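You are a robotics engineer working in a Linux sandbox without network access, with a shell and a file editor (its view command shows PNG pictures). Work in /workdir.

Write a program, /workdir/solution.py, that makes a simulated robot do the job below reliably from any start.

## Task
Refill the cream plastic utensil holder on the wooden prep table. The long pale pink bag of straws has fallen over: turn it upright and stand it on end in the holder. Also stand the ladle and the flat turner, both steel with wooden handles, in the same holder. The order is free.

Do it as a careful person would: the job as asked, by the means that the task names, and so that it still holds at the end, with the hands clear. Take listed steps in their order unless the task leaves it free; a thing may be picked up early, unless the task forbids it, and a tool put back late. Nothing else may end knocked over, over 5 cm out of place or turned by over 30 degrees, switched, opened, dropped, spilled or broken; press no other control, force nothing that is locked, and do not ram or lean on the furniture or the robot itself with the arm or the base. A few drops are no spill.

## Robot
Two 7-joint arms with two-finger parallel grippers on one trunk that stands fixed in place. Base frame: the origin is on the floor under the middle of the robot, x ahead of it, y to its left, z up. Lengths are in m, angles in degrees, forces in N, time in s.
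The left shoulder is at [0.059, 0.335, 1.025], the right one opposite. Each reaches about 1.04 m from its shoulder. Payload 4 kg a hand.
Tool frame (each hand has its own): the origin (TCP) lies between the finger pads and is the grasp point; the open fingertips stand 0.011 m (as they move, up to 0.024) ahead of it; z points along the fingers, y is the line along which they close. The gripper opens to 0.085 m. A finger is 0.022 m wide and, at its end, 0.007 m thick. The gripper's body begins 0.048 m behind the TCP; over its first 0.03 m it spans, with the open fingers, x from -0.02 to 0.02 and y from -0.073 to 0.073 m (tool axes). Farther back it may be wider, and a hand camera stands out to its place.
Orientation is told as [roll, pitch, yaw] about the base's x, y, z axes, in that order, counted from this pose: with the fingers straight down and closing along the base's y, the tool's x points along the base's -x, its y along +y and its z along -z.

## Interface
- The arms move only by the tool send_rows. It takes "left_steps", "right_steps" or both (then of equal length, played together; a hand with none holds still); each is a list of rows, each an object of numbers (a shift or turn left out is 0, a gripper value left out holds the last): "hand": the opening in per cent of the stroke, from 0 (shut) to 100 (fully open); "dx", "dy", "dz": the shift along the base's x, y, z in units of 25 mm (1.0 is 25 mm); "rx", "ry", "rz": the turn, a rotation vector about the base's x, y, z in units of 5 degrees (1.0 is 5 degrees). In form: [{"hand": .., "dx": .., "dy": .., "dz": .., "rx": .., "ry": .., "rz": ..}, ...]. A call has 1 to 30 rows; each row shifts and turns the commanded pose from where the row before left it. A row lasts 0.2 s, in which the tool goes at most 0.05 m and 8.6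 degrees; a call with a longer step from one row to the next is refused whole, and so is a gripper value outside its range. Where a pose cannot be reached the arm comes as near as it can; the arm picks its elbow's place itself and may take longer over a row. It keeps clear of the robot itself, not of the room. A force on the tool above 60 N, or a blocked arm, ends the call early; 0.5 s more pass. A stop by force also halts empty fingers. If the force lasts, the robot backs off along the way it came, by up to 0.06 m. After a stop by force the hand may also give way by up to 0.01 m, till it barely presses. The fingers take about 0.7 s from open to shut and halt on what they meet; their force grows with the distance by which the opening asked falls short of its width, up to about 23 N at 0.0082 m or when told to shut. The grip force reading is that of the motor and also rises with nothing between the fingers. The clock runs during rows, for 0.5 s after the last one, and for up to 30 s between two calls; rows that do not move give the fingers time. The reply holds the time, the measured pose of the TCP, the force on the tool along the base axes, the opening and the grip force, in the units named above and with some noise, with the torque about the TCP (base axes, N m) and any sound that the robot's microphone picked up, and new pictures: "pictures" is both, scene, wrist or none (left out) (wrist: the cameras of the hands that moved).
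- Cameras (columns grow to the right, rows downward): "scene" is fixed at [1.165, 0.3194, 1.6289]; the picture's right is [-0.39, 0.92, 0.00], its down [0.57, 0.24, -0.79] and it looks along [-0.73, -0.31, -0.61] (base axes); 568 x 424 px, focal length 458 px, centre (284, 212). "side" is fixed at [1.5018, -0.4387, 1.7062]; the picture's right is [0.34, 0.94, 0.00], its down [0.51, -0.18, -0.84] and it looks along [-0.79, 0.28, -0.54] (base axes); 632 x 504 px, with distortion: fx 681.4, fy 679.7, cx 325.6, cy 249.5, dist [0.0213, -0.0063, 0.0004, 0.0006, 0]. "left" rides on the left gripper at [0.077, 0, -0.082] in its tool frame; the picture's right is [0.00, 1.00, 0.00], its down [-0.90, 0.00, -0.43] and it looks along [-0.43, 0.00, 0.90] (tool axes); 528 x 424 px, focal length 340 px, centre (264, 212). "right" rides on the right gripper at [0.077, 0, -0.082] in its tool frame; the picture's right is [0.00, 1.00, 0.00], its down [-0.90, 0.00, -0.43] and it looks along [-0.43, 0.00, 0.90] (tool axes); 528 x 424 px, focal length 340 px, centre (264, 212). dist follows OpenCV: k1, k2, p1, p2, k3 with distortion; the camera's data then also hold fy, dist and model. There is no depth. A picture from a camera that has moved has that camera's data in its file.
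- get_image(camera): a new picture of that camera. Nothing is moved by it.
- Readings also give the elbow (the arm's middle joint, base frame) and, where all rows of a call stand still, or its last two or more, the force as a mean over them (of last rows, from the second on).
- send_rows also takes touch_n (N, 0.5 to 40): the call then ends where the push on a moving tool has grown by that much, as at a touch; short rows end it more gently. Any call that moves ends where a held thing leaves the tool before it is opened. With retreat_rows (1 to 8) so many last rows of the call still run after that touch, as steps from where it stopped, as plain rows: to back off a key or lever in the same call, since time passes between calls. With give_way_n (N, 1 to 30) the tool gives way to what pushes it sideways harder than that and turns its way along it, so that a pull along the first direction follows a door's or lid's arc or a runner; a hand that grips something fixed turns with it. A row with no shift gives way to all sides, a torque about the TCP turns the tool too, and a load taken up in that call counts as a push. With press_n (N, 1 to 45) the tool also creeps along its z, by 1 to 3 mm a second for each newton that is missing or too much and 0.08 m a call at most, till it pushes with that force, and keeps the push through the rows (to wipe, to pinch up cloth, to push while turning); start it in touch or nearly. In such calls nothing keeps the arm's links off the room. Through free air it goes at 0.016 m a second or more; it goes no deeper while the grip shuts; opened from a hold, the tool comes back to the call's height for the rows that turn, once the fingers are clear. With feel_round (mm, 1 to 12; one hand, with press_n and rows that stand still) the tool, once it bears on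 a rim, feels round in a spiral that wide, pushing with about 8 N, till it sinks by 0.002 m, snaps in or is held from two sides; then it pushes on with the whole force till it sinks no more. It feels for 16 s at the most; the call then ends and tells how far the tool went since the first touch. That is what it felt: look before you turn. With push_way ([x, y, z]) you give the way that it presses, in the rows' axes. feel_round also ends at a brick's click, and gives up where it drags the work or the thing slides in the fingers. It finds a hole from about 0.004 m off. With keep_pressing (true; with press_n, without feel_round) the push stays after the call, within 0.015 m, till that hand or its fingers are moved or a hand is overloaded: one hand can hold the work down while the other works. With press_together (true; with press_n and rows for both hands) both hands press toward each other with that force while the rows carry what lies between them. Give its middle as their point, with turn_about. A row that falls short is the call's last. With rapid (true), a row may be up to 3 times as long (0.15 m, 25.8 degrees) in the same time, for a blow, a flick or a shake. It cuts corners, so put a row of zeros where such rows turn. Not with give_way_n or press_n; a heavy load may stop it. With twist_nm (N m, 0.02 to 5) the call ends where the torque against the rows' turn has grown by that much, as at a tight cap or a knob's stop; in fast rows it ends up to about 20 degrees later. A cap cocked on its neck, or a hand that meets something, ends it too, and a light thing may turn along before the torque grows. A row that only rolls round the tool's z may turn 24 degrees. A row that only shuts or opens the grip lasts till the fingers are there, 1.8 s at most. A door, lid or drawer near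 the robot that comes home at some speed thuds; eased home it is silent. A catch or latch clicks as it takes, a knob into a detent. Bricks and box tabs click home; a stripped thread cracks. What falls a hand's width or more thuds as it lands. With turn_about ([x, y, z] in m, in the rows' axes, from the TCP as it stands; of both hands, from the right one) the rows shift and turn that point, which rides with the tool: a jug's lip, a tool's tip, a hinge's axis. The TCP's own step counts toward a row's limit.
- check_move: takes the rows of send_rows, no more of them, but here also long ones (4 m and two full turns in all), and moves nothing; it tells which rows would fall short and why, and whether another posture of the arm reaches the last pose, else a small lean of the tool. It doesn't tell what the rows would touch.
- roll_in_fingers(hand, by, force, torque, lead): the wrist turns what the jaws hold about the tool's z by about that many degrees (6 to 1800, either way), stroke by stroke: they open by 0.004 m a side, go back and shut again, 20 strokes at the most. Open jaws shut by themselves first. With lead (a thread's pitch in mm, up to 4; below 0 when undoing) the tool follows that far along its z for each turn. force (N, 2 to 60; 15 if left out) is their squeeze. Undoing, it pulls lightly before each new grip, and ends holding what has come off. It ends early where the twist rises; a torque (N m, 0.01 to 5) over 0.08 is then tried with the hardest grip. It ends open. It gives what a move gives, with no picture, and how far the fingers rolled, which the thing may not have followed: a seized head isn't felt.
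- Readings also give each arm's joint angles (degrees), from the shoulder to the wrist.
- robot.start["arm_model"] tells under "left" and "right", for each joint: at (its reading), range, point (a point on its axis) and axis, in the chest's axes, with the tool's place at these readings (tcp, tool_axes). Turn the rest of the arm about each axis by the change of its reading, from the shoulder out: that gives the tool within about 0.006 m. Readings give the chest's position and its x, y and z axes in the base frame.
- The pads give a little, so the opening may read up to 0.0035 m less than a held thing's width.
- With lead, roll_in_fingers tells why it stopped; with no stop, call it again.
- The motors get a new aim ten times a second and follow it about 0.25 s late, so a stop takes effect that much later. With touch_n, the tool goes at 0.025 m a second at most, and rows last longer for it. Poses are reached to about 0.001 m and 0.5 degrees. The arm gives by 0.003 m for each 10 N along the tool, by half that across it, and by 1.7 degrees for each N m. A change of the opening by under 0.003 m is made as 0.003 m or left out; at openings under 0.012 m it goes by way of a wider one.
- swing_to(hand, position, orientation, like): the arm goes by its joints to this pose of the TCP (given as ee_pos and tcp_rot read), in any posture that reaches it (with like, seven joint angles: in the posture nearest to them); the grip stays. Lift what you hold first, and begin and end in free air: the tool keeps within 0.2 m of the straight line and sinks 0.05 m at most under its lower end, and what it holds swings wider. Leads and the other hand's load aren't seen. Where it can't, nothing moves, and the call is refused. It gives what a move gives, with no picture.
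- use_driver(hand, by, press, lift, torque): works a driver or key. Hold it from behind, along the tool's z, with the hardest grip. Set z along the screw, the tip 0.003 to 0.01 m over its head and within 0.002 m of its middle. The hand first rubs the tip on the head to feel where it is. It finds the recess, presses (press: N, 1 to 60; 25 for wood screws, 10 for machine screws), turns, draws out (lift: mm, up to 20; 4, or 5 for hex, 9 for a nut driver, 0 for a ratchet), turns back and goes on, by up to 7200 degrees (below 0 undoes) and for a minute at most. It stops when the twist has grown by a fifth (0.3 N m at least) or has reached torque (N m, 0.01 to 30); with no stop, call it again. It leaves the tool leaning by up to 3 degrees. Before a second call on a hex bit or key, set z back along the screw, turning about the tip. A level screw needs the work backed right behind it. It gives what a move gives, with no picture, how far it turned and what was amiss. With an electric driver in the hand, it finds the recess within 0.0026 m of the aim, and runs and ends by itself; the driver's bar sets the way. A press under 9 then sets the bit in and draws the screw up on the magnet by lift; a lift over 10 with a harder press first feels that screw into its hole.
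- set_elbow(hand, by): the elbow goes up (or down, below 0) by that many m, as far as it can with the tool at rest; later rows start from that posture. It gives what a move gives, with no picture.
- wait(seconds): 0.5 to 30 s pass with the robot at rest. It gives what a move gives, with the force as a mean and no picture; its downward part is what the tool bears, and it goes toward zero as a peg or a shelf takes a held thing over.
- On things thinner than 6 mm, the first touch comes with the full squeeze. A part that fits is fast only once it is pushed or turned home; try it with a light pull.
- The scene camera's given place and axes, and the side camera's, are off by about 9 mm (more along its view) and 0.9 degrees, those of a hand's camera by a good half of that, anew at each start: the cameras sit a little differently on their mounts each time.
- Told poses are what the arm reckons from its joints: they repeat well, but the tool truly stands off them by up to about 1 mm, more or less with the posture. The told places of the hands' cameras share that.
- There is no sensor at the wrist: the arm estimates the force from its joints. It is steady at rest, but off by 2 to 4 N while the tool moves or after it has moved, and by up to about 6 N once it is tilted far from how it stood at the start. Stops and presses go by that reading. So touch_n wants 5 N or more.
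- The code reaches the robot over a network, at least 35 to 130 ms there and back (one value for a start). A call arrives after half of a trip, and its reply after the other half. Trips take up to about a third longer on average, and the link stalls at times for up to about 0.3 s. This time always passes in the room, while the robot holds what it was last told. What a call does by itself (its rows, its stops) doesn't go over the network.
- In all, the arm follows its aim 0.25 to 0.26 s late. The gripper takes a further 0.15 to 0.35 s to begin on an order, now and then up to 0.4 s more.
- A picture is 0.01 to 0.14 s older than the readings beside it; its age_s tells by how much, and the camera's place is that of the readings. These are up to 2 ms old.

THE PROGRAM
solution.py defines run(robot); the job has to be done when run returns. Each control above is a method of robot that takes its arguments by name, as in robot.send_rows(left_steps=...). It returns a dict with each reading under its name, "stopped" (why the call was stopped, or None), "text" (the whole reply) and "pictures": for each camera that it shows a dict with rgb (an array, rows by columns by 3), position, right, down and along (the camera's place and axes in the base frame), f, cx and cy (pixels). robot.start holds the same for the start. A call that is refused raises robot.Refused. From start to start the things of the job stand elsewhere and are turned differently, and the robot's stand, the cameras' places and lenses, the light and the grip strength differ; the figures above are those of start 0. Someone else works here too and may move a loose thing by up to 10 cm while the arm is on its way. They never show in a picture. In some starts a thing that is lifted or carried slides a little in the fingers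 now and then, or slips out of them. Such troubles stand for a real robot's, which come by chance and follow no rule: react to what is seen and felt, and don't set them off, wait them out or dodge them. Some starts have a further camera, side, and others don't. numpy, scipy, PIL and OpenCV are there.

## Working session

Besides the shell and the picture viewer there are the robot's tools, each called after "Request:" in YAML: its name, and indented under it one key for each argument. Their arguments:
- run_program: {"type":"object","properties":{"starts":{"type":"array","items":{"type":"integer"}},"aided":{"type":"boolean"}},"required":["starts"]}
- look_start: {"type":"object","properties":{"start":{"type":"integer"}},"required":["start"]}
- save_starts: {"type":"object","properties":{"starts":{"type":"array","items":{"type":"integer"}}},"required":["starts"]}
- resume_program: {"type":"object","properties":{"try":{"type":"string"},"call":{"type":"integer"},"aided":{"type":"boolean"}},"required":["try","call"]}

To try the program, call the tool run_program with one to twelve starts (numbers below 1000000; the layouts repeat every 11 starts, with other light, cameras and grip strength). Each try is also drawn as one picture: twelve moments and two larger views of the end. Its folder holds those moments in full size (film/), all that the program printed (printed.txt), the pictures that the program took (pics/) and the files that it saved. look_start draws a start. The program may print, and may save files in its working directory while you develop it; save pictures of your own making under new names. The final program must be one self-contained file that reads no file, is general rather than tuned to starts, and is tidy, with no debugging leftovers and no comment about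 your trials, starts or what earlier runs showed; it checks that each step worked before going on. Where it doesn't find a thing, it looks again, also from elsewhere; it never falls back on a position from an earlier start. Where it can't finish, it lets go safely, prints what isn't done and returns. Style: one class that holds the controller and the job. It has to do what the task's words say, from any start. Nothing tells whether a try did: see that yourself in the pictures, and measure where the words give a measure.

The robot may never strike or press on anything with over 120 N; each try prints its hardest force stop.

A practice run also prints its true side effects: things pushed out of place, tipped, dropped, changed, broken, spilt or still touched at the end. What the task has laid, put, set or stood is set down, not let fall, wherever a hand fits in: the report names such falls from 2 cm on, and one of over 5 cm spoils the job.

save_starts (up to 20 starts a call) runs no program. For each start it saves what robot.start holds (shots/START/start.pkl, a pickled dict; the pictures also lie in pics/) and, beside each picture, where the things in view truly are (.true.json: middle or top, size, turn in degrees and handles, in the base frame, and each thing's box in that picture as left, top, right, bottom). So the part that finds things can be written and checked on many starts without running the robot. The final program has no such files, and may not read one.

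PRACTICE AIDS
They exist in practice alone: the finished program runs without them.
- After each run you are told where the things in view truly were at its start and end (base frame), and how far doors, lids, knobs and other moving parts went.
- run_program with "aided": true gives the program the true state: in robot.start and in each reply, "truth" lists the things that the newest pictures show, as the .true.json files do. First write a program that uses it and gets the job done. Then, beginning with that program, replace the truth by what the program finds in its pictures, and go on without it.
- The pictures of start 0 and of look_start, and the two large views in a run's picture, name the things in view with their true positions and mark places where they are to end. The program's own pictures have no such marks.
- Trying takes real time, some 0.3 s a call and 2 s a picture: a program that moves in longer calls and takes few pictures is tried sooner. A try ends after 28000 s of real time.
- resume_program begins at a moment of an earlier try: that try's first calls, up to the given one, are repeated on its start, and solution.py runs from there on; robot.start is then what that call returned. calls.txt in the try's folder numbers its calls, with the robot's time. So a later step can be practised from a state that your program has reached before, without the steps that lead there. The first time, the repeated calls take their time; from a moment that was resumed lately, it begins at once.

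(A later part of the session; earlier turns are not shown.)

View /workdir/runs/039_start69/film.png

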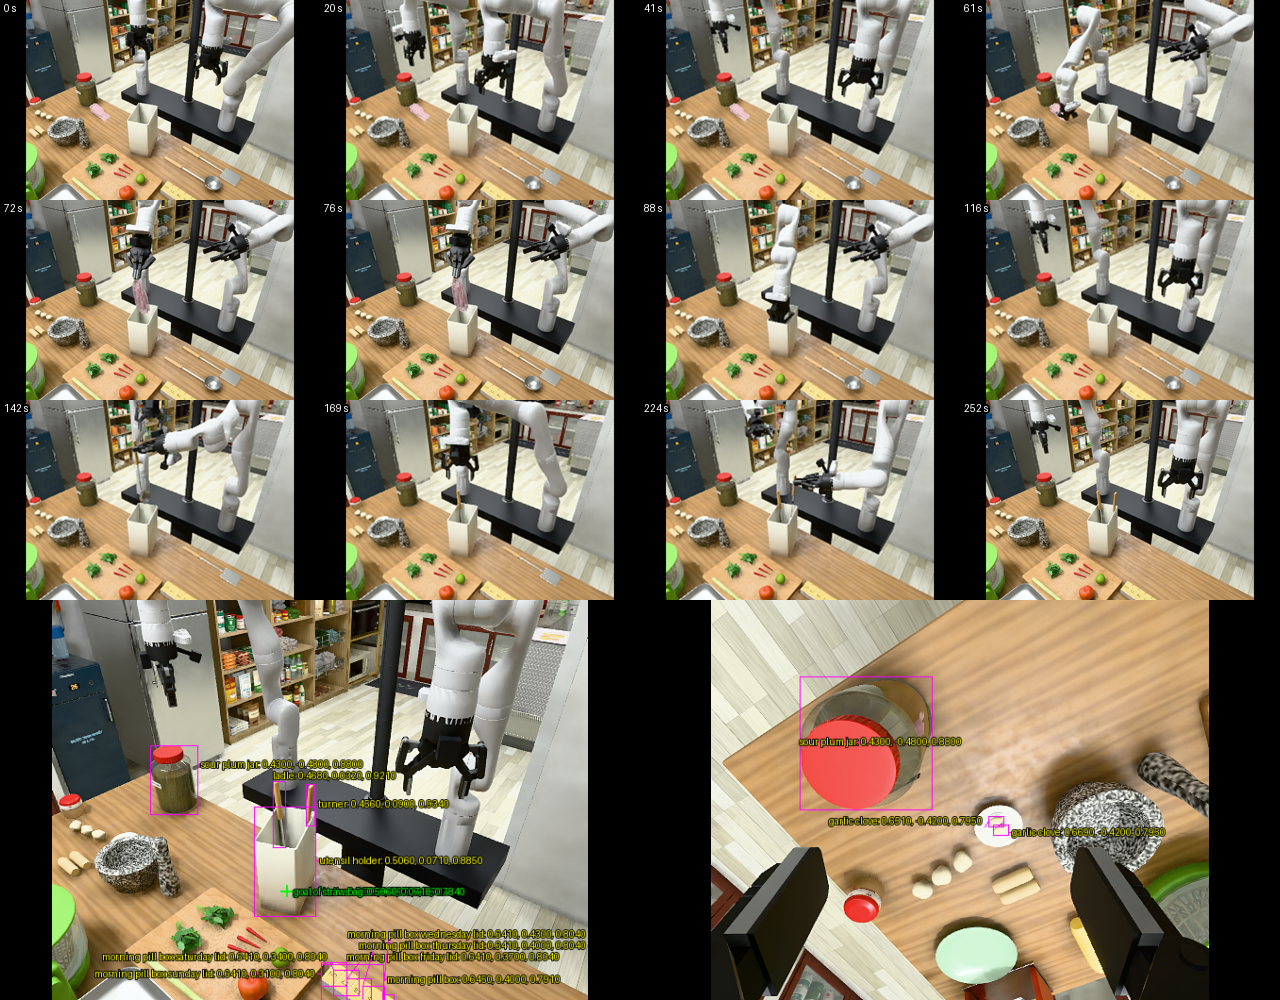

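View /workdir/dev/m.png

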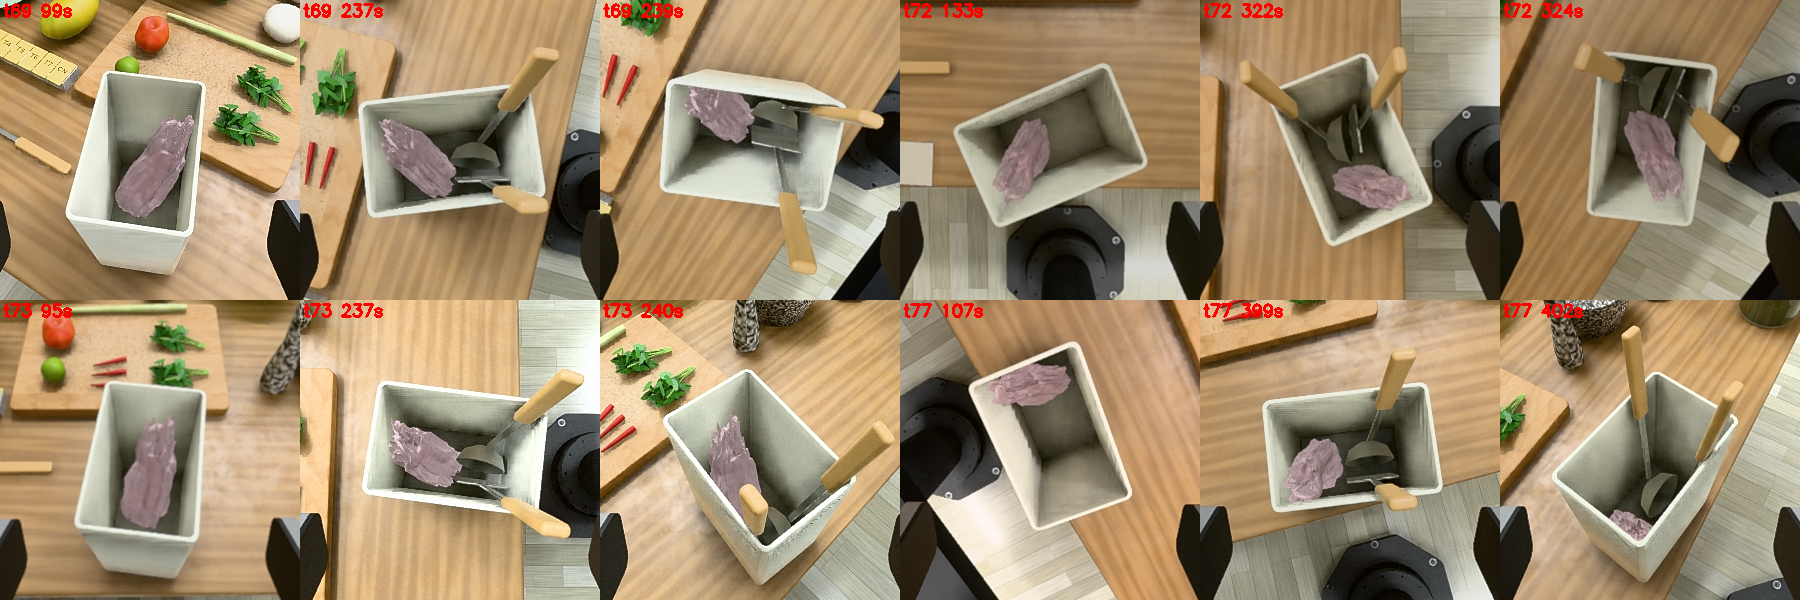

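```bash
cd /workdir/dev; cat p0_head.py p1_move.py
```

```text
"""Refill the utensil holder: stand the bag of straws, the ladle and the turner in it.

Poses are 4x4 matrices in the base frame. A thing's own frame has its origin at the end it is to
stand on, z toward its other end, x out of its flat face and y across its width. The holder's
frame lies in the middle of its underside, with x along its length.
"""
import itertools

import cv2
import numpy as np
from scipy import ndimage, optimize, spatial
from scipy.spatial.transform import Rotation, Slerp

X, Y, Z = np.eye(3)
HANDS = ("left", "right")
OTHER = {"left": "right", "right": "left"}
FINGERS_DOWN = np.diag([-1.0, 1.0, -1.0])
STROKE = 0.085
TIPS = 0.024 * Z
EMPTY = 0.0008
TOUCH = 6
CELL = 0.0025
WAYPOINTS = 12
MOVED = 0.01
TRIES = 16
# The table's wood in a camera without a colour cast, as the logarithms of red and blue over green.
WOOD = np.array([0.22, -0.34])
BLOWN = 247


def box(x, y, z):
    """Corners of the box that spans the three ranges."""
    return np.array(list(itertools.product(x, y, z)), float)


def ring(radius, x, z):
    """A circle in the plane of a thing's flat face, at the given x and round the given z."""
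    angle = np.linspace(0, 2 * np.pi, 20, endpoint=False)
    return np.c_[np.full(20, x), radius * np.cos(angle), z + radius * np.sin(angle)]


def rounded(half_x, half_y, radius, z):
    """A level rectangle with rounded corners."""
    angle = np.radians([90 * k + a for k in range(4) for a in (0.1, 30, 60, 89.9)])
    way = np.c_[np.cos(angle), np.sin(angle)]
    return np.c_[np.sign(way) * [half_x - radius, half_y - radius] + radius * way, np.full(16, z)]


def handle(top):
    """A utensil's wooden handle, which ends at the given z."""
    return np.concatenate([rounded(0.0038, 0.0088, 0.0035, z) for z in (top - HANDLE_LENGTH, top)])


USUAL_TABLE_HEIGHT = 0.78
RIM, FLOOR = 0.21, 0.004
OUTER, INNER = np.array([0.075, 0.05]), np.array([0.071, 0.046])
LENGTH = {"bag": 0.19, "ladle": 0.284, "turner": 0.30}
HANDLE_LENGTH = 0.1
UTENSILS = ("ladle", "turner")
LYING_FACES = (("turner", 1), ("ladle", 1), ("ladle", -1))

# Each thing as a list of convex parts. A utensil's parts are its handle, shaft and head.
PARTS = {
    "holder": [np.r_[rounded(*OUTER, 0.008, 0), rounded(*OUTER, 0.008, RIM)],
               rounded(*INNER, 0.004, RIM)],
    "bag": [np.r_[box((-0.016, 0.016), (-0.028, 0.028), (0, 0.11)),
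                  box((-0.011, 0.011), (-0.023, 0.023), (0.19,))]],
    "ladle": [handle(0.284),
              box((-0.001, 0.001), (-0.004, 0.004), (0.064, 0.184)),
              np.r_[ring(0.034, 0.022, 0.034), ring(0.028, 0.007, 0.034),
                    ring(0.012, -0.004, 0.034)]],
    "turner": [handle(0.3),
               box((-0.001, 0.001), (-0.004, 0.004), (0.074, 0.2)),
               box((-0.003, -0.001), (-0.033, 0.033), (0, 0.074))],
}


def unit(vector):
    return vector / np.linalg.norm(vector, axis=-1, keepdims=True)


def shift(vector):
    pose = np.eye(4)
    pose[:3, 3] = vector
    return pose


def turn(axis, degrees, about=(0, 0, 0)):
    """The motion that turns about an axis through a point."""
    pose = np.eye(4)
    pose[:3, :3] = Rotation.from_rotvec(np.radians(degrees) * unit(axis)).as_matrix()
    pose[:3, 3] = about - pose[:3, :3] @ about
    return pose


def frame(origin, z, x):
    """The pose with the given origin and z, and its x as near to the given one as can be."""
    z = unit(z)
    x = unit(x - z * (x @ z))
    pose = shift(origin)
    pose[:3, :3] = np.c_[x, np.cross(z, x), z]
    return pose


def level(degrees):
    return np.array([np.cos(np.radians(degrees)), np.sin(np.radians(degrees)), 0])


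def bearing(vector):
    return np.degrees(np.arctan2(vector[1], vector[0]))


def place(pose, points):
    return points @ pose[:3, :3].T + pose[:3, 3]


def raised(pose, height):
    return shift(height * Z) @ pose


def between(start, end):
    """The pose of one frame as seen from another."""
    return np.linalg.inv(start) @ end


def difference(start, end):
    """The shift and the rotation vector that lead from one pose to another."""
    spin = Rotation.from_matrix(end[:3, :3] @ start[:3, :3].T).as_rotvec()
    return end[:3, 3] - start[:3, 3], spin


def apart(start, end):
    """How far two poses differ, a radian counting as 0.15 m."""
    move, spin = difference(start, end)
    return np.linalg.norm(move) + 0.15 * np.linalg.norm(spin)


def blend(start, end, share):
    move, spin = difference(start, end)
    pose = shift(start[:3, 3] + share * move)
    pose[:3, :3] = Rotation.from_rotvec(share * spin).as_matrix() @ start[:3, :3]
    return pose


def project(view, points):
    """Pixel positions of base-frame points; those behind the camera land far outside."""
    local = (points - view["pose"][:3, 3]) @ view["pose"][:3, :3]
    pixels = view["centre"] + view["f"] * local[..., :2] / np.maximum(local[..., 2:], 1e-3)
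    return np.clip(pixels, -20000, 20000).astype(np.float32)


def sample(image, pixels):
    """The image's values at a 2-d array of pixel positions, zero outside it."""
    return cv2.remap(image, pixels.astype(np.float32), None, cv2.INTER_LINEAR)


def ahead_of(view, points):
    """How far points lie beyond the nearest plane at which a camera sees anything."""
    return (points - view["pose"][:3, 3]) @ view["pose"][:3, 2] - 0.02


def silhouette(view, points):
    """The mask of the points' convex hull in a view, leaving out its part behind the camera."""
    mask, depth = np.zeros(view["rgb"].shape[:2], np.uint8), ahead_of(view, points)
    front, back = depth > 0, depth <= 0
    if front.any():
        share = depth[front, None] / (depth[front, None] - depth[back])
        cuts = points[front, None] + share[..., None] * (points[back] - points[front, None])
        pixels = project(view, np.r_[points[front], cuts.reshape(-1, 3)])
        cv2.fillConvexPoly(mask, cv2.convexHull(np.int32(pixels * 8)), 1, shift=3)
    return mask


def fingertip(opening):
    """How far the fingertips stand ahead of the TCP; they swing forward as they shut."""
    return min(0.024, np.sqrt(0.0572 ** 2 - (opening / 2 - 0.005) ** 2) - 0.032)


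def headroom(tilt):
    """How far the shut fingertips stand below the hand's body when it is tilted."""
    return 0.069 * np.cos(np.radians(tilt)) - 0.02 * np.sin(np.radians(tilt))


def gripper_boxes(opening):
    """Boxes round a hand, as (low corner, high corner) in the tool frame."""
    half, tip = opening / 2, fingertip(opening)
    spans = [(-0.011, 0.011, half + 0.013, tip - 0.036, tip),
             (-0.018, 0.018, half + 0.021, tip - 0.044, tip - 0.036),
             (-0.020, 0.020, 0.8 * half + 0.037, -0.045, tip - 0.044),
             (-0.020, 0.020, 0.4 * half + 0.058, -0.098, -0.045),
             (-0.036, 0.036, 0.038, -0.310, -0.078),
             (-0.055, -0.03, 0.022, -0.128, -0.080),
             (0.0300, 0.099, 0.022, -0.132, -0.076),
             (0.0300, 0.086, 0.046, -0.172, -0.138)]
    return np.array([[(x0, -y, z0), (x1, y, z1)] for x0, x1, y, z0, z1 in spans])


def clearance(tool, opening, points):
    """The distance from a hand to the nearest of the points, up to 0.1 m."""
    local = place(np.linalg.inv(tool), points)
    local = local[(np.abs(local - [0, 0, -0.14]) < [0.2, 0.18, 0.27]).all(1), None]
    low, high = gripper_boxes(opening).transpose(1, 0, 2)
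    outside = np.maximum(low - local, local - high)
    gaps = np.linalg.norm(np.maximum(outside, 0), axis=2) + np.minimum(outside.max(2), 0)
    return gaps.min(initial=0.1)


def surface(parts):
    """Points along the edges of convex parts."""
    points = [np.linspace(a, b, 2 + int(np.linalg.norm(a - b) / 0.008))
              for part in parts for face in part[spatial.ConvexHull(part).simplices]
              for a, b in itertools.combinations(face, 2)]
    points = np.concatenate(points)
    return points[np.unique(np.rint(points / 0.006), axis=0, return_index=True)[1]]


def detours(start, route, body, shoulder):
    """Variants of a route, each with a cost.

    They turn sooner or later, bend toward the shoulder, and keep the body's lowest point up.
    """
    shares = np.linspace(0, 1, WAYPOINTS + 1)[1:]
    inward = np.sin(np.pi * shares)[:, None] * unit((shoulder - route[:, :3, 3]) * [1, 1, 0])
    spins = Slerp([0, *shares], Rotation.from_matrix([start[:3, :3], *route[:, :3, :3]]))
    first, last = (place(pose, body)[:, 2].min() for pose in (start, route[-1]))
    ramps = np.minimum(first + 0.4 * shares, last + 0.4 * (1 - shares))
    summits = ((min(first, last) - 0.1, 0.04), (max(first, last), 0), (max(first, last) + 0.06, 0.06))
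    for haste in (1, 0.65, 1.5):
        turned = route.copy()
        turned[:, :3, :3] = spins(shares ** haste).as_matrix()
        lowest = (turned[:, 2, :3] @ body.T).min(1) + turned[:, 2, 3]
        for (summit, toll), pull in itertools.product(summits, (0, 0.07, 0.14)):
            poses = turned.copy()
            poses[:, :3, 3] += pull * inward + np.outer((ramps.clip(None, summit) - lowest).clip(0), Z)
            yield poses, toll + pull + 0.04 * (haste != 1)


def distance_field(obstacles):
    """A function that tells, to about a centimetre, how far points are from the obstacles."""
    def index(points):
        cells = np.rint((points - [0.1, -0.9, 0.7]) / 0.01).astype(int).clip(0, np.array(free.shape) - 1)
        return tuple(np.moveaxis(cells, -1, 0))

    free = np.ones((90, 180, 55), bool)
    free[index(obstacles)] = False
    field = ndimage.distance_transform_edt(free, 0.01)
    return lambda points: field[index(points)]


SURFACE = {name: surface(PARTS[name]) for name in LENGTH}
SURFACE["holder"] = np.concatenate([
    np.linspace(a, b, 2 + int(np.linalg.norm(a - b) / 0.008)) for z in np.linspace(0, RIM, 11)
    for a, b in zip(rounded(*OUTER, 0.008, z), np.roll(rounded(*OUTER, 0.008, z), 1, 0))])
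HAND_CORNERS = np.concatenate([box(*span.T) for span in (*gripper_boxes(STROKE), gripper_boxes(0)[0])])
CAMERA_MOUNT = frame((0.077, 0, -0.082), np.array([-0.43, 0, 0.903]), Y)
# Midway between those corners of the open fingers that the hand's camera sees nearest together.
FINGER_GAP = np.array([-0.011, 0, 0.008])
# The way from the middle of the ladle's bowl, on whose rim it rolls, to its centre of mass.
LADLE_POISE = unit(np.array([-0.018, 0, 0.1]))

# How far the fingers open to take a thing, how they close on it, and how high the hand goes.
APPROACH = {"bag": STROKE, "ladle": 0.045, "turner": 0.045}
GRIP_WIDTH = {"bag": (EMPTY, 0.03), "handle": (0.014, 0.022), "shaft": (0.004, 0.012)}
HOVER = 0.25
ENTRY = RIM + 0.035
CLEAR, LEAVE = 0.05, 0.13

# Pinched by its top, the soft bag hangs like this in the tool frame once the hand is tilted.
BAG_GRIP = turn(Y, -40) @ frame(0.171 * Z, -Z, -X)
# The hand's least, usual and greatest tilt with the bag. It lets go at the least.
LEAST_TILT, USUAL_TILT, MOST_TILT = 12, 35, 41
# How far past the holder's middle the bag's foot is to stand, and swings with each degree of tilt.
BAG_SPOT, BAG_SWING = 0.025, 0.0005
DEEPEST = 0.014

# The left hand's tour over the table as (position, yaw, pitch); the right hand mirrors it.
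TOUR = [((0.45, 0.38, 1.18), 30, 0), ((0.52, 0.20, 1.15), 90, 0), ((0.56, 0.30, 1.17), 170, 15),
        ((0.50, 0.22, 1.17), 250, 0), ((0.47, 0.19, 1.17), 195, -8)]
REST = [-12, 14, -8, 66, 2, 100, 150]


class Refill:
    """Finds the things, plans and makes the arms' moves, and sees the job through."""

    def __init__(self, robot):
        self.robot = robot
        self.now = dict(robot.start)
        self.arms = {hand: {key: np.array(value) for key, value in model.items()}
                     for hand, model in robot.start["arm_model"].items()}
        self.mount_error = {camera: np.eye(4) for camera in (*HANDS, "scene")}
        self.cast = {camera: np.zeros(2) for camera in self.mount_error}
        self.table = USUAL_TABLE_HEIGHT
        self.cells = np.mgrid[0.25:0.9:CELL, -0.8:0.8:CELL, :1].reshape(3, -1, 640).transpose(1, 2, 0)
        self.table_edge = None
        self.clutter = np.empty((0, 3))
        self.holder = None
        self.lying = {}
        self.inside = {}
        self.straws = np.empty((0, 3))
        self.order = list(LENGTH)
        self.standing = set()
        self.grasps_tried = []
        self.blocked = []
        self.holding = None
        self.trail = []
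        self.log = []  # DEV
        self.began = __import__("time").time()  # DEV

    def trace(self, *words):  # DEV
        print("%.0f" % self.now["clock"], *[np.round(w, 3) if isinstance(w, (float, np.floating, np.ndarray)) else w for w in words])  # DEV
#DEV
    # ---------------------------------------------------------------- moving

    def pose(self, hand):
        pose = shift(self.now[hand + "_ee_pos"])
        angles = Rotation.from_euler("xyz", self.now[hand + "_tcp_rot"], degrees=True)
        pose[:3, :3] = angles.as_matrix() @ FINGERS_DOWN
        return pose

    def joints(self, hand):
        return np.array(self.now[hand + "_joint angles"], float)

    def opening(self, hand):
        return self.now[hand + "_opening"]

    def rows(self, hand, poses):
        """The rows that lead a hand from where it is through the poses."""
        rows = []
        for start, end in zip([self.pose(hand), *poses], poses):
            move, spin = difference(start, end)
            values = np.r_[move / 0.025, np.degrees(spin) / 5].tolist()
            rows.append(dict(zip(("dx", "dy", "dz", "rx", "ry", "rz"), values)))
        return rows

    def in_reach(self, hand, poses):
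        reply = self.robot.check_move(**{hand + "_steps": self.rows(hand, list(poses))})
        if "fall short" in reply["text"]: self.trace("short", reply["text"])  # DEV
        return "fall short" not in reply["text"]

    def play(self, paths, pace, opening=None, **options):
        """Lead each hand through its poses in even steps. Returns why it was stopped, or None."""
        steps = {}
        for hand, poses in paths.items():
            poses = [self.pose(hand), *poses]
            run = np.cumsum([0] + [max(np.linalg.norm(move) / 0.05, np.linalg.norm(spin) / 0.15, 1e-6)
                                   for move, spin in map(difference, poses, poses[1:])])
            marks = np.linspace(0, run[-1], int(run[-1] / pace) + 2)[1:]
            legs = np.clip(np.searchsorted(run, marks), 1, len(run) - 1)
            steps[hand] = [blend(poses[i - 1], poses[i], (mark - run[i - 1]) / (run[i] - run[i - 1]))
                           for i, mark in zip(legs, marks)]
        count = max(map(len, steps.values())) + 1
        for first in range(0, count, 30):
            rows = {hand + "_steps": self.rows(hand, (poses + poses[-1:] * count)[:count][first:][:30])
                    for hand, poses in steps.items()}
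            if opening is not None:
                for hand_rows in rows.values():
                    hand_rows[0]["hand"] = 100 * opening / STROKE
            self.now.update(self.robot.send_rows(**rows, **options))
            if self.now["stopped"]:
                self.trace("stopped", self.now["stopped"][:110])  # DEV
                return self.now["stopped"]
        return None

    def move(self, hand, poses, pace=0.85, opening=None):
        """Move through free air; anything but a clean arrival is an error."""
        if not self.in_reach(hand, poses):
            raise RuntimeError("the arm cannot go the planned way")
        if self.holding:
            self.trail += [self.pose(hand), *poses[:-1]]
        stopped = self.play({hand: poses}, pace, opening)
        self.trace("  moved", hand, self.pose(hand)[:3, 3], self.joints(hand).round(), self.opening(hand))  # DEV
        if stopped or np.linalg.norm(difference(self.pose(hand), poses[-1])[0]) > 0.01:
            raise RuntimeError(stopped or "the hand fell short")

    def feel(self, hand, pose):
        """Move slowly to a pose. Returns how far from it a touch has stopped the hand."""
        for force in (TOUCH, TOUCH + 2, TOUCH + 2):
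            before = self.pose(hand)
            stopped = self.play({hand: [pose]}, 0.1, touch_n=force)
            if not stopped or np.linalg.norm(difference(before, self.pose(hand))[0]) < 0.004:
                break
            if np.linalg.norm(difference(self.pose(hand), pose)[0]) < 0.02:
                break
        self.trace("  felt", hand, self.pose(hand)[:3, 3], difference(self.pose(hand), pose)[0], self.now[hand + "_force"])  # DEV
        return np.linalg.norm(difference(self.pose(hand), pose)[0])

    def grip(self, hand, opening):
        self.now.update(self.robot.send_rows(**{hand + "_steps": [{"hand": 100 * opening / STROKE}]}))
        self.trace("  grip", hand, opening, self.opening(hand), self.now[hand + "_grasp_force"])  # DEV

    @staticmethod
    def tour_pose(hand, position, yaw, pitch):
        pose = turn(Z, yaw, position) @ frame(position, -Z, -X) @ turn(Y, pitch)
        mirror = np.diag([1, 1 if hand == "left" else -1, 1, 1])
        return mirror @ pose @ mirror

    def rise(self, hand, height):
        """Lift a hand straight up to a height above the table, unless it is there already."""
        pose = self.pose(hand)
        if pose[2, 3] < self.table + height - 0.02:
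            self.play({hand: [raised(pose, self.table + height - pose[2, 3])]}, 0.85)

    def travel(self, hand, goals, keep_off=()):
        """Take an empty hand to the best of some (pose, cost) where it is clear of given points."""
        other = spatial.cKDTree(self.way_so_far(OTHER[hand])["swept"])
        avoided = spatial.cKDTree(np.array([*other.data, *keep_off]))
        options = [([goal], cost, {}) for goal, cost in goals
                   if avoided.query(place(goal, np.outer([0, -0.1, -0.2, -0.3], Z)))[0].min() > 0.18]
        for way in self.extend([self.way_so_far(hand)], lambda _: options):
            if apart(self.pose(hand), way["end"]) < 0.02:
                return True
            if (other.query(way["swept"][6:])[0].min() > 0.15 and avoided.query(way["swept"][-6:])[0].min() > 0.17
                    and self.in_reach(hand, way["legs"][0])):
                return not self.play({hand: way["legs"][0]}, 0.85, STROKE)
        return False

    def rest(self):
        """Bring the empty hands to their own sides, with the arms in their most relaxed posture."""
        for hand in HANDS:
            self.rise(hand, 0.36)
        for hand in sorted(HANDS, key=lambda hand: -abs(self.pose(hand)[1, 3])):
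            goal = self.tour_pose(hand, *TOUR[0])
            if not self.travel(hand, [(goal, 0)]) or np.abs(self.joints(hand) - REST).max() > 35:
                self.rise(hand, 0.36 if apart(self.pose(hand), goal) < 0.03 else 0.46)
                angles = Rotation.from_matrix(goal[:3, :3] @ FINGERS_DOWN).as_euler("xyz", True)
                self.now.update(self.robot.swing_to(hand=hand, position=goal[:3, 3].tolist(),
                                                    orientation=angles.tolist(), like=REST))
            if self.opening(hand) < STROKE - 0.003:
                self.grip(hand, STROKE)

    # ---------------------------------------------------------------- the arms' reach

    def chain(self, hand, joints):
        """For rows of joint angles: a point on each axis, the axes, and the tool's pose."""
        arm = self.arms[hand]
        spin = np.tile(np.eye(3), (len(joints), 1, 1))
        offset = np.array(self.robot.start["chest position"])
        points, axes = [], []
        for angle, point, axis in zip(np.radians(joints - arm["at"]).T, arm["point"], unit(arm["axis"])):
            points.append(spin @ point + offset)
            axes.append(spin @ axis)
            spin = spin @ Rotation.from_rotvec(np.outer(angle, axis)).as_matrix()
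            offset = points[-1] - spin @ point
        tool = np.tile(np.eye(4), (len(joints), 1, 1))
        tool[:, :3, :3], tool[:, :3, 3] = spin @ arm["tool_axes"].T, spin @ arm["tcp"] + offset
        return np.stack(points, 1), np.stack(axes, 1), tool

    def reach_step(self, hand, joints, targets, wish=0):
        """The change of the joints, nearest to the wished one, that takes the tool to the targets.

        Also returns how far the tool is from them now.
        """
        points, axes, tool = self.chain(hand, joints)
        twist = Rotation.from_matrix(targets[:, :3, :3] @ tool[:, :3, :3].transpose(0, 2, 1))
        error = np.c_[(targets - tool)[:, :3, 3], 0.3 * twist.as_rotvec()]
        slopes = np.concatenate([np.cross(axes, tool[:, None, :3, 3] - points), 0.3 * axes], 2)
        gram = slopes.transpose(0, 2, 1) @ slopes + 1e-4 * np.eye(6)
        wish = np.radians(wish + 0 * joints)[..., None]
        change = wish + slopes @ np.linalg.solve(gram, error[..., None] - slopes.transpose(0, 2, 1) @ wish)
        return np.degrees(change[..., 0]), np.linalg.norm(error, axis=1)

    def postures(self, hand, joints, goals, roll_first):
        """For each row of joint angles, the nearest posture that reaches its goal, or comes near it.

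        With roll_first, the last joint begins by taking up the turn about the tool's own axis.
        """
        low, high = self.arms[hand]["range"].T
        _, axes, tool = self.chain(hand, joints)
        spin = Rotation.from_matrix(goals[:, :3, :3] @ tool[:, :3, :3].transpose(0, 2, 1)).as_quat()
        end = joints.copy()
        end[:, 6] += roll_first * 2 * np.degrees(np.arctan2((spin[:, :3] * axes[:, 6]).sum(1), spin[:, 3]))
        for _ in range(25):
            change = self.reach_step(hand, end, goals, 0.3 * (joints - end) * (np.arange(7) < 6))[0]
            end += change * np.minimum(1, 20 / np.abs(change).max(1, keepdims=True).clip(1))
            end[:, 6] = (end[:, 6] + 180) % 360 - 180
            end[:, :6] = end[:, :6].clip(low[:6], high[:6])
        return end

    def skeleton(self, hand, joints):
        """For rows of joint angles: six points from the elbow to the TCP."""
        points, _, tool = self.chain(hand, joints)
        elbow, wrist, tcp = points[:, 3], points[:, 5], tool[:, :3, 3]
        return np.stack([elbow, (elbow + wrist) / 2, wrist, (2 * wrist + tcp) / 3,
                         (wrist + 2 * tcp) / 3, tcp], 1)

    def follow(self, hand, joints, paths):
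        """Foresee how an arm tracks each of many paths, moving its joints as little as it can.

        Returns the last joint angles, a cost for the strain on the way (infinite where the arm
        fails or comes near the trunk or the table) and the points that the arm sweeps.
        """
        low, high = self.arms[hand]["range"].T
        strain, swept = np.zeros(len(paths)), []
        for targets in paths.transpose(1, 0, 2, 3):
            for share in (1 / 3, 1 / 2, 1, 1, 1):
                change, miss = self.reach_step(hand, joints, targets)
                joints = np.clip(joints + share * change, low, high)
            spare = np.minimum(joints - low, high - joints)
            room = np.minimum(spare.min(1), (joints[:, 3] - low[3]) / 2)
            arm = self.skeleton(hand, joints)
            sound = ((miss < 0.003) & (room > 3) & (arm[:, :3, 2].min(1) > self.table + 0.25)
                     & (np.linalg.norm(arm[..., :2], axis=2).min(1) > 0.11))
            cost = np.maximum(0, 1 - room / 20) ** 2 + 3 * np.maximum(0, self.table + 0.45 - arm[:, 0, 2])
            strain = np.maximum(strain, np.where(sound, cost, np.inf))
            swept.append(arm)
        return joints, strain, np.concatenate(swept, 1)

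    def way_so_far(self, hand):
        """The empty way, which begins and ends where the hand is."""
        return {"hand": hand, "end": self.pose(hand), "joints": self.joints(hand), "legs": [],
                "swept": self.skeleton(hand, self.joints(hand)[None])[0], "cost": 0}

    def extend(self, ways, options, held=None):
        """Lengthen ways of one hand by a leg that the arm can follow and that touches nothing.

        options(way) lists (poses, cost, notes): the hand travels to the first of the poses and
        then passes straight through the others. Returns the best few new ways, cheapest first.
        """
        trials = [dict(way, **notes, start=way["end"], poses=np.array(poses), cost=way["cost"] + cost)
                  for way in ways for poses, cost, notes in options(way)]
        if not trials:
            return []
        hand, joints = ways[0]["hand"], np.array([trial["joints"] for trial in trials])
        straight = np.array([trial["poses"] for trial in trials])
        ends = np.array([self.postures(hand, joints, straight[:, 0], roll) for roll in (False, True)])
        effort = np.abs(ends - joints).max(2) / 600
        outlook = effort + [self.follow(hand, end, straight)[1] for end in ends]
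        better = outlook.argmin(0), np.arange(len(trials))
        ends, effort, outlook = ends[better], effort[better], outlook[better] + [way["cost"] for way in trials]
        candidates = []
        for i in np.argsort(outlook)[:min(16, np.isfinite(outlook).sum())]:
            route = self.chain(hand, np.linspace(joints[i], ends[i], WAYPOINTS + 1)[1:])[2]
            route[-1] = straight[i, 0]
            trial = trials[i]
            trial["body"] = np.r_[HAND_CORNERS, place(trial["grip"], SURFACE[held][::3])] if held else HAND_CORNERS
            for poses, toll in detours(trial["start"], route, trial["body"], self.arms[hand]["point"][1]):
                candidates.append((i, np.r_[poses, straight[i, 1:]], trial["cost"] + effort[i] + toll))
        if not candidates:
            return []
        origins, paths, costs = map(np.array, zip(*candidates))
        ends, strain, swept = self.follow(hand, joints[origins], paths)
        if held:
            grips = np.array([trials[i]["grip"] for i in origins])
            costs = costs + self.harm_of_drop(held, paths @ grips[:, None])
        distance = distance_field(self.obstacles(held))
        best = {}
        for k in np.argsort(costs + strain)[:np.isfinite(strain).sum()]:
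            way = trials[origins[k]]
            if origins[k] not in best and self.is_clear(way, paths[k, :WAYPOINTS], distance):
                best[origins[k]] = dict(way, end=paths[k, -1], joints=ends[k], cost=costs[k] + strain[k],
                                        legs=way["legs"] + [paths[k]], swept=np.r_[way["swept"], swept[k]])
        if held and getattr(self, "diag", 0): print(*[(hand, trials[i].get("shape"), round(bearing(straight[i, 0, :3, 2])), round(outlook[i], 2), int(np.isfinite(strain[origins == i]).sum()), round(best[i]["cost"], 2) if i in best else None, joints[i].round()) for i in dict.fromkeys(origins)], sep="\n")  # DEV
        return list(best.values())

    def harm_of_drop(self, name, paths):
        """For rows of a held thing's poses, a cost for passing near the table's edge or over things."""
        middles = (paths @ [0, 0, LENGTH[name] / 2, 1])[..., :2]
        costs = 1.5 * np.clip((0.09 - self.inland(middles)) / 0.09, 0, 1)
        if len(self.clutter):
            costs = costs + 0.7 * (spatial.cKDTree(self.clutter[:, :2]).query(middles)[0] < 0.03)
        return costs.mean(1) + 0.2 * costs.max(1)

    @staticmethod
    def is_clear(way, route, distance):
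        """Whether the hand, and what it holds, keep their distance from the obstacles on a route."""
        points = np.array([place(pose, way["body"]) for pose in (way["start"], *route)])
        gaps = distance(np.concatenate([points, (points[1:] + points[:-1]) / 2])).min(1)
        return gaps.min() >= min(0.025, gaps[0], gaps[WAYPOINTS])
```

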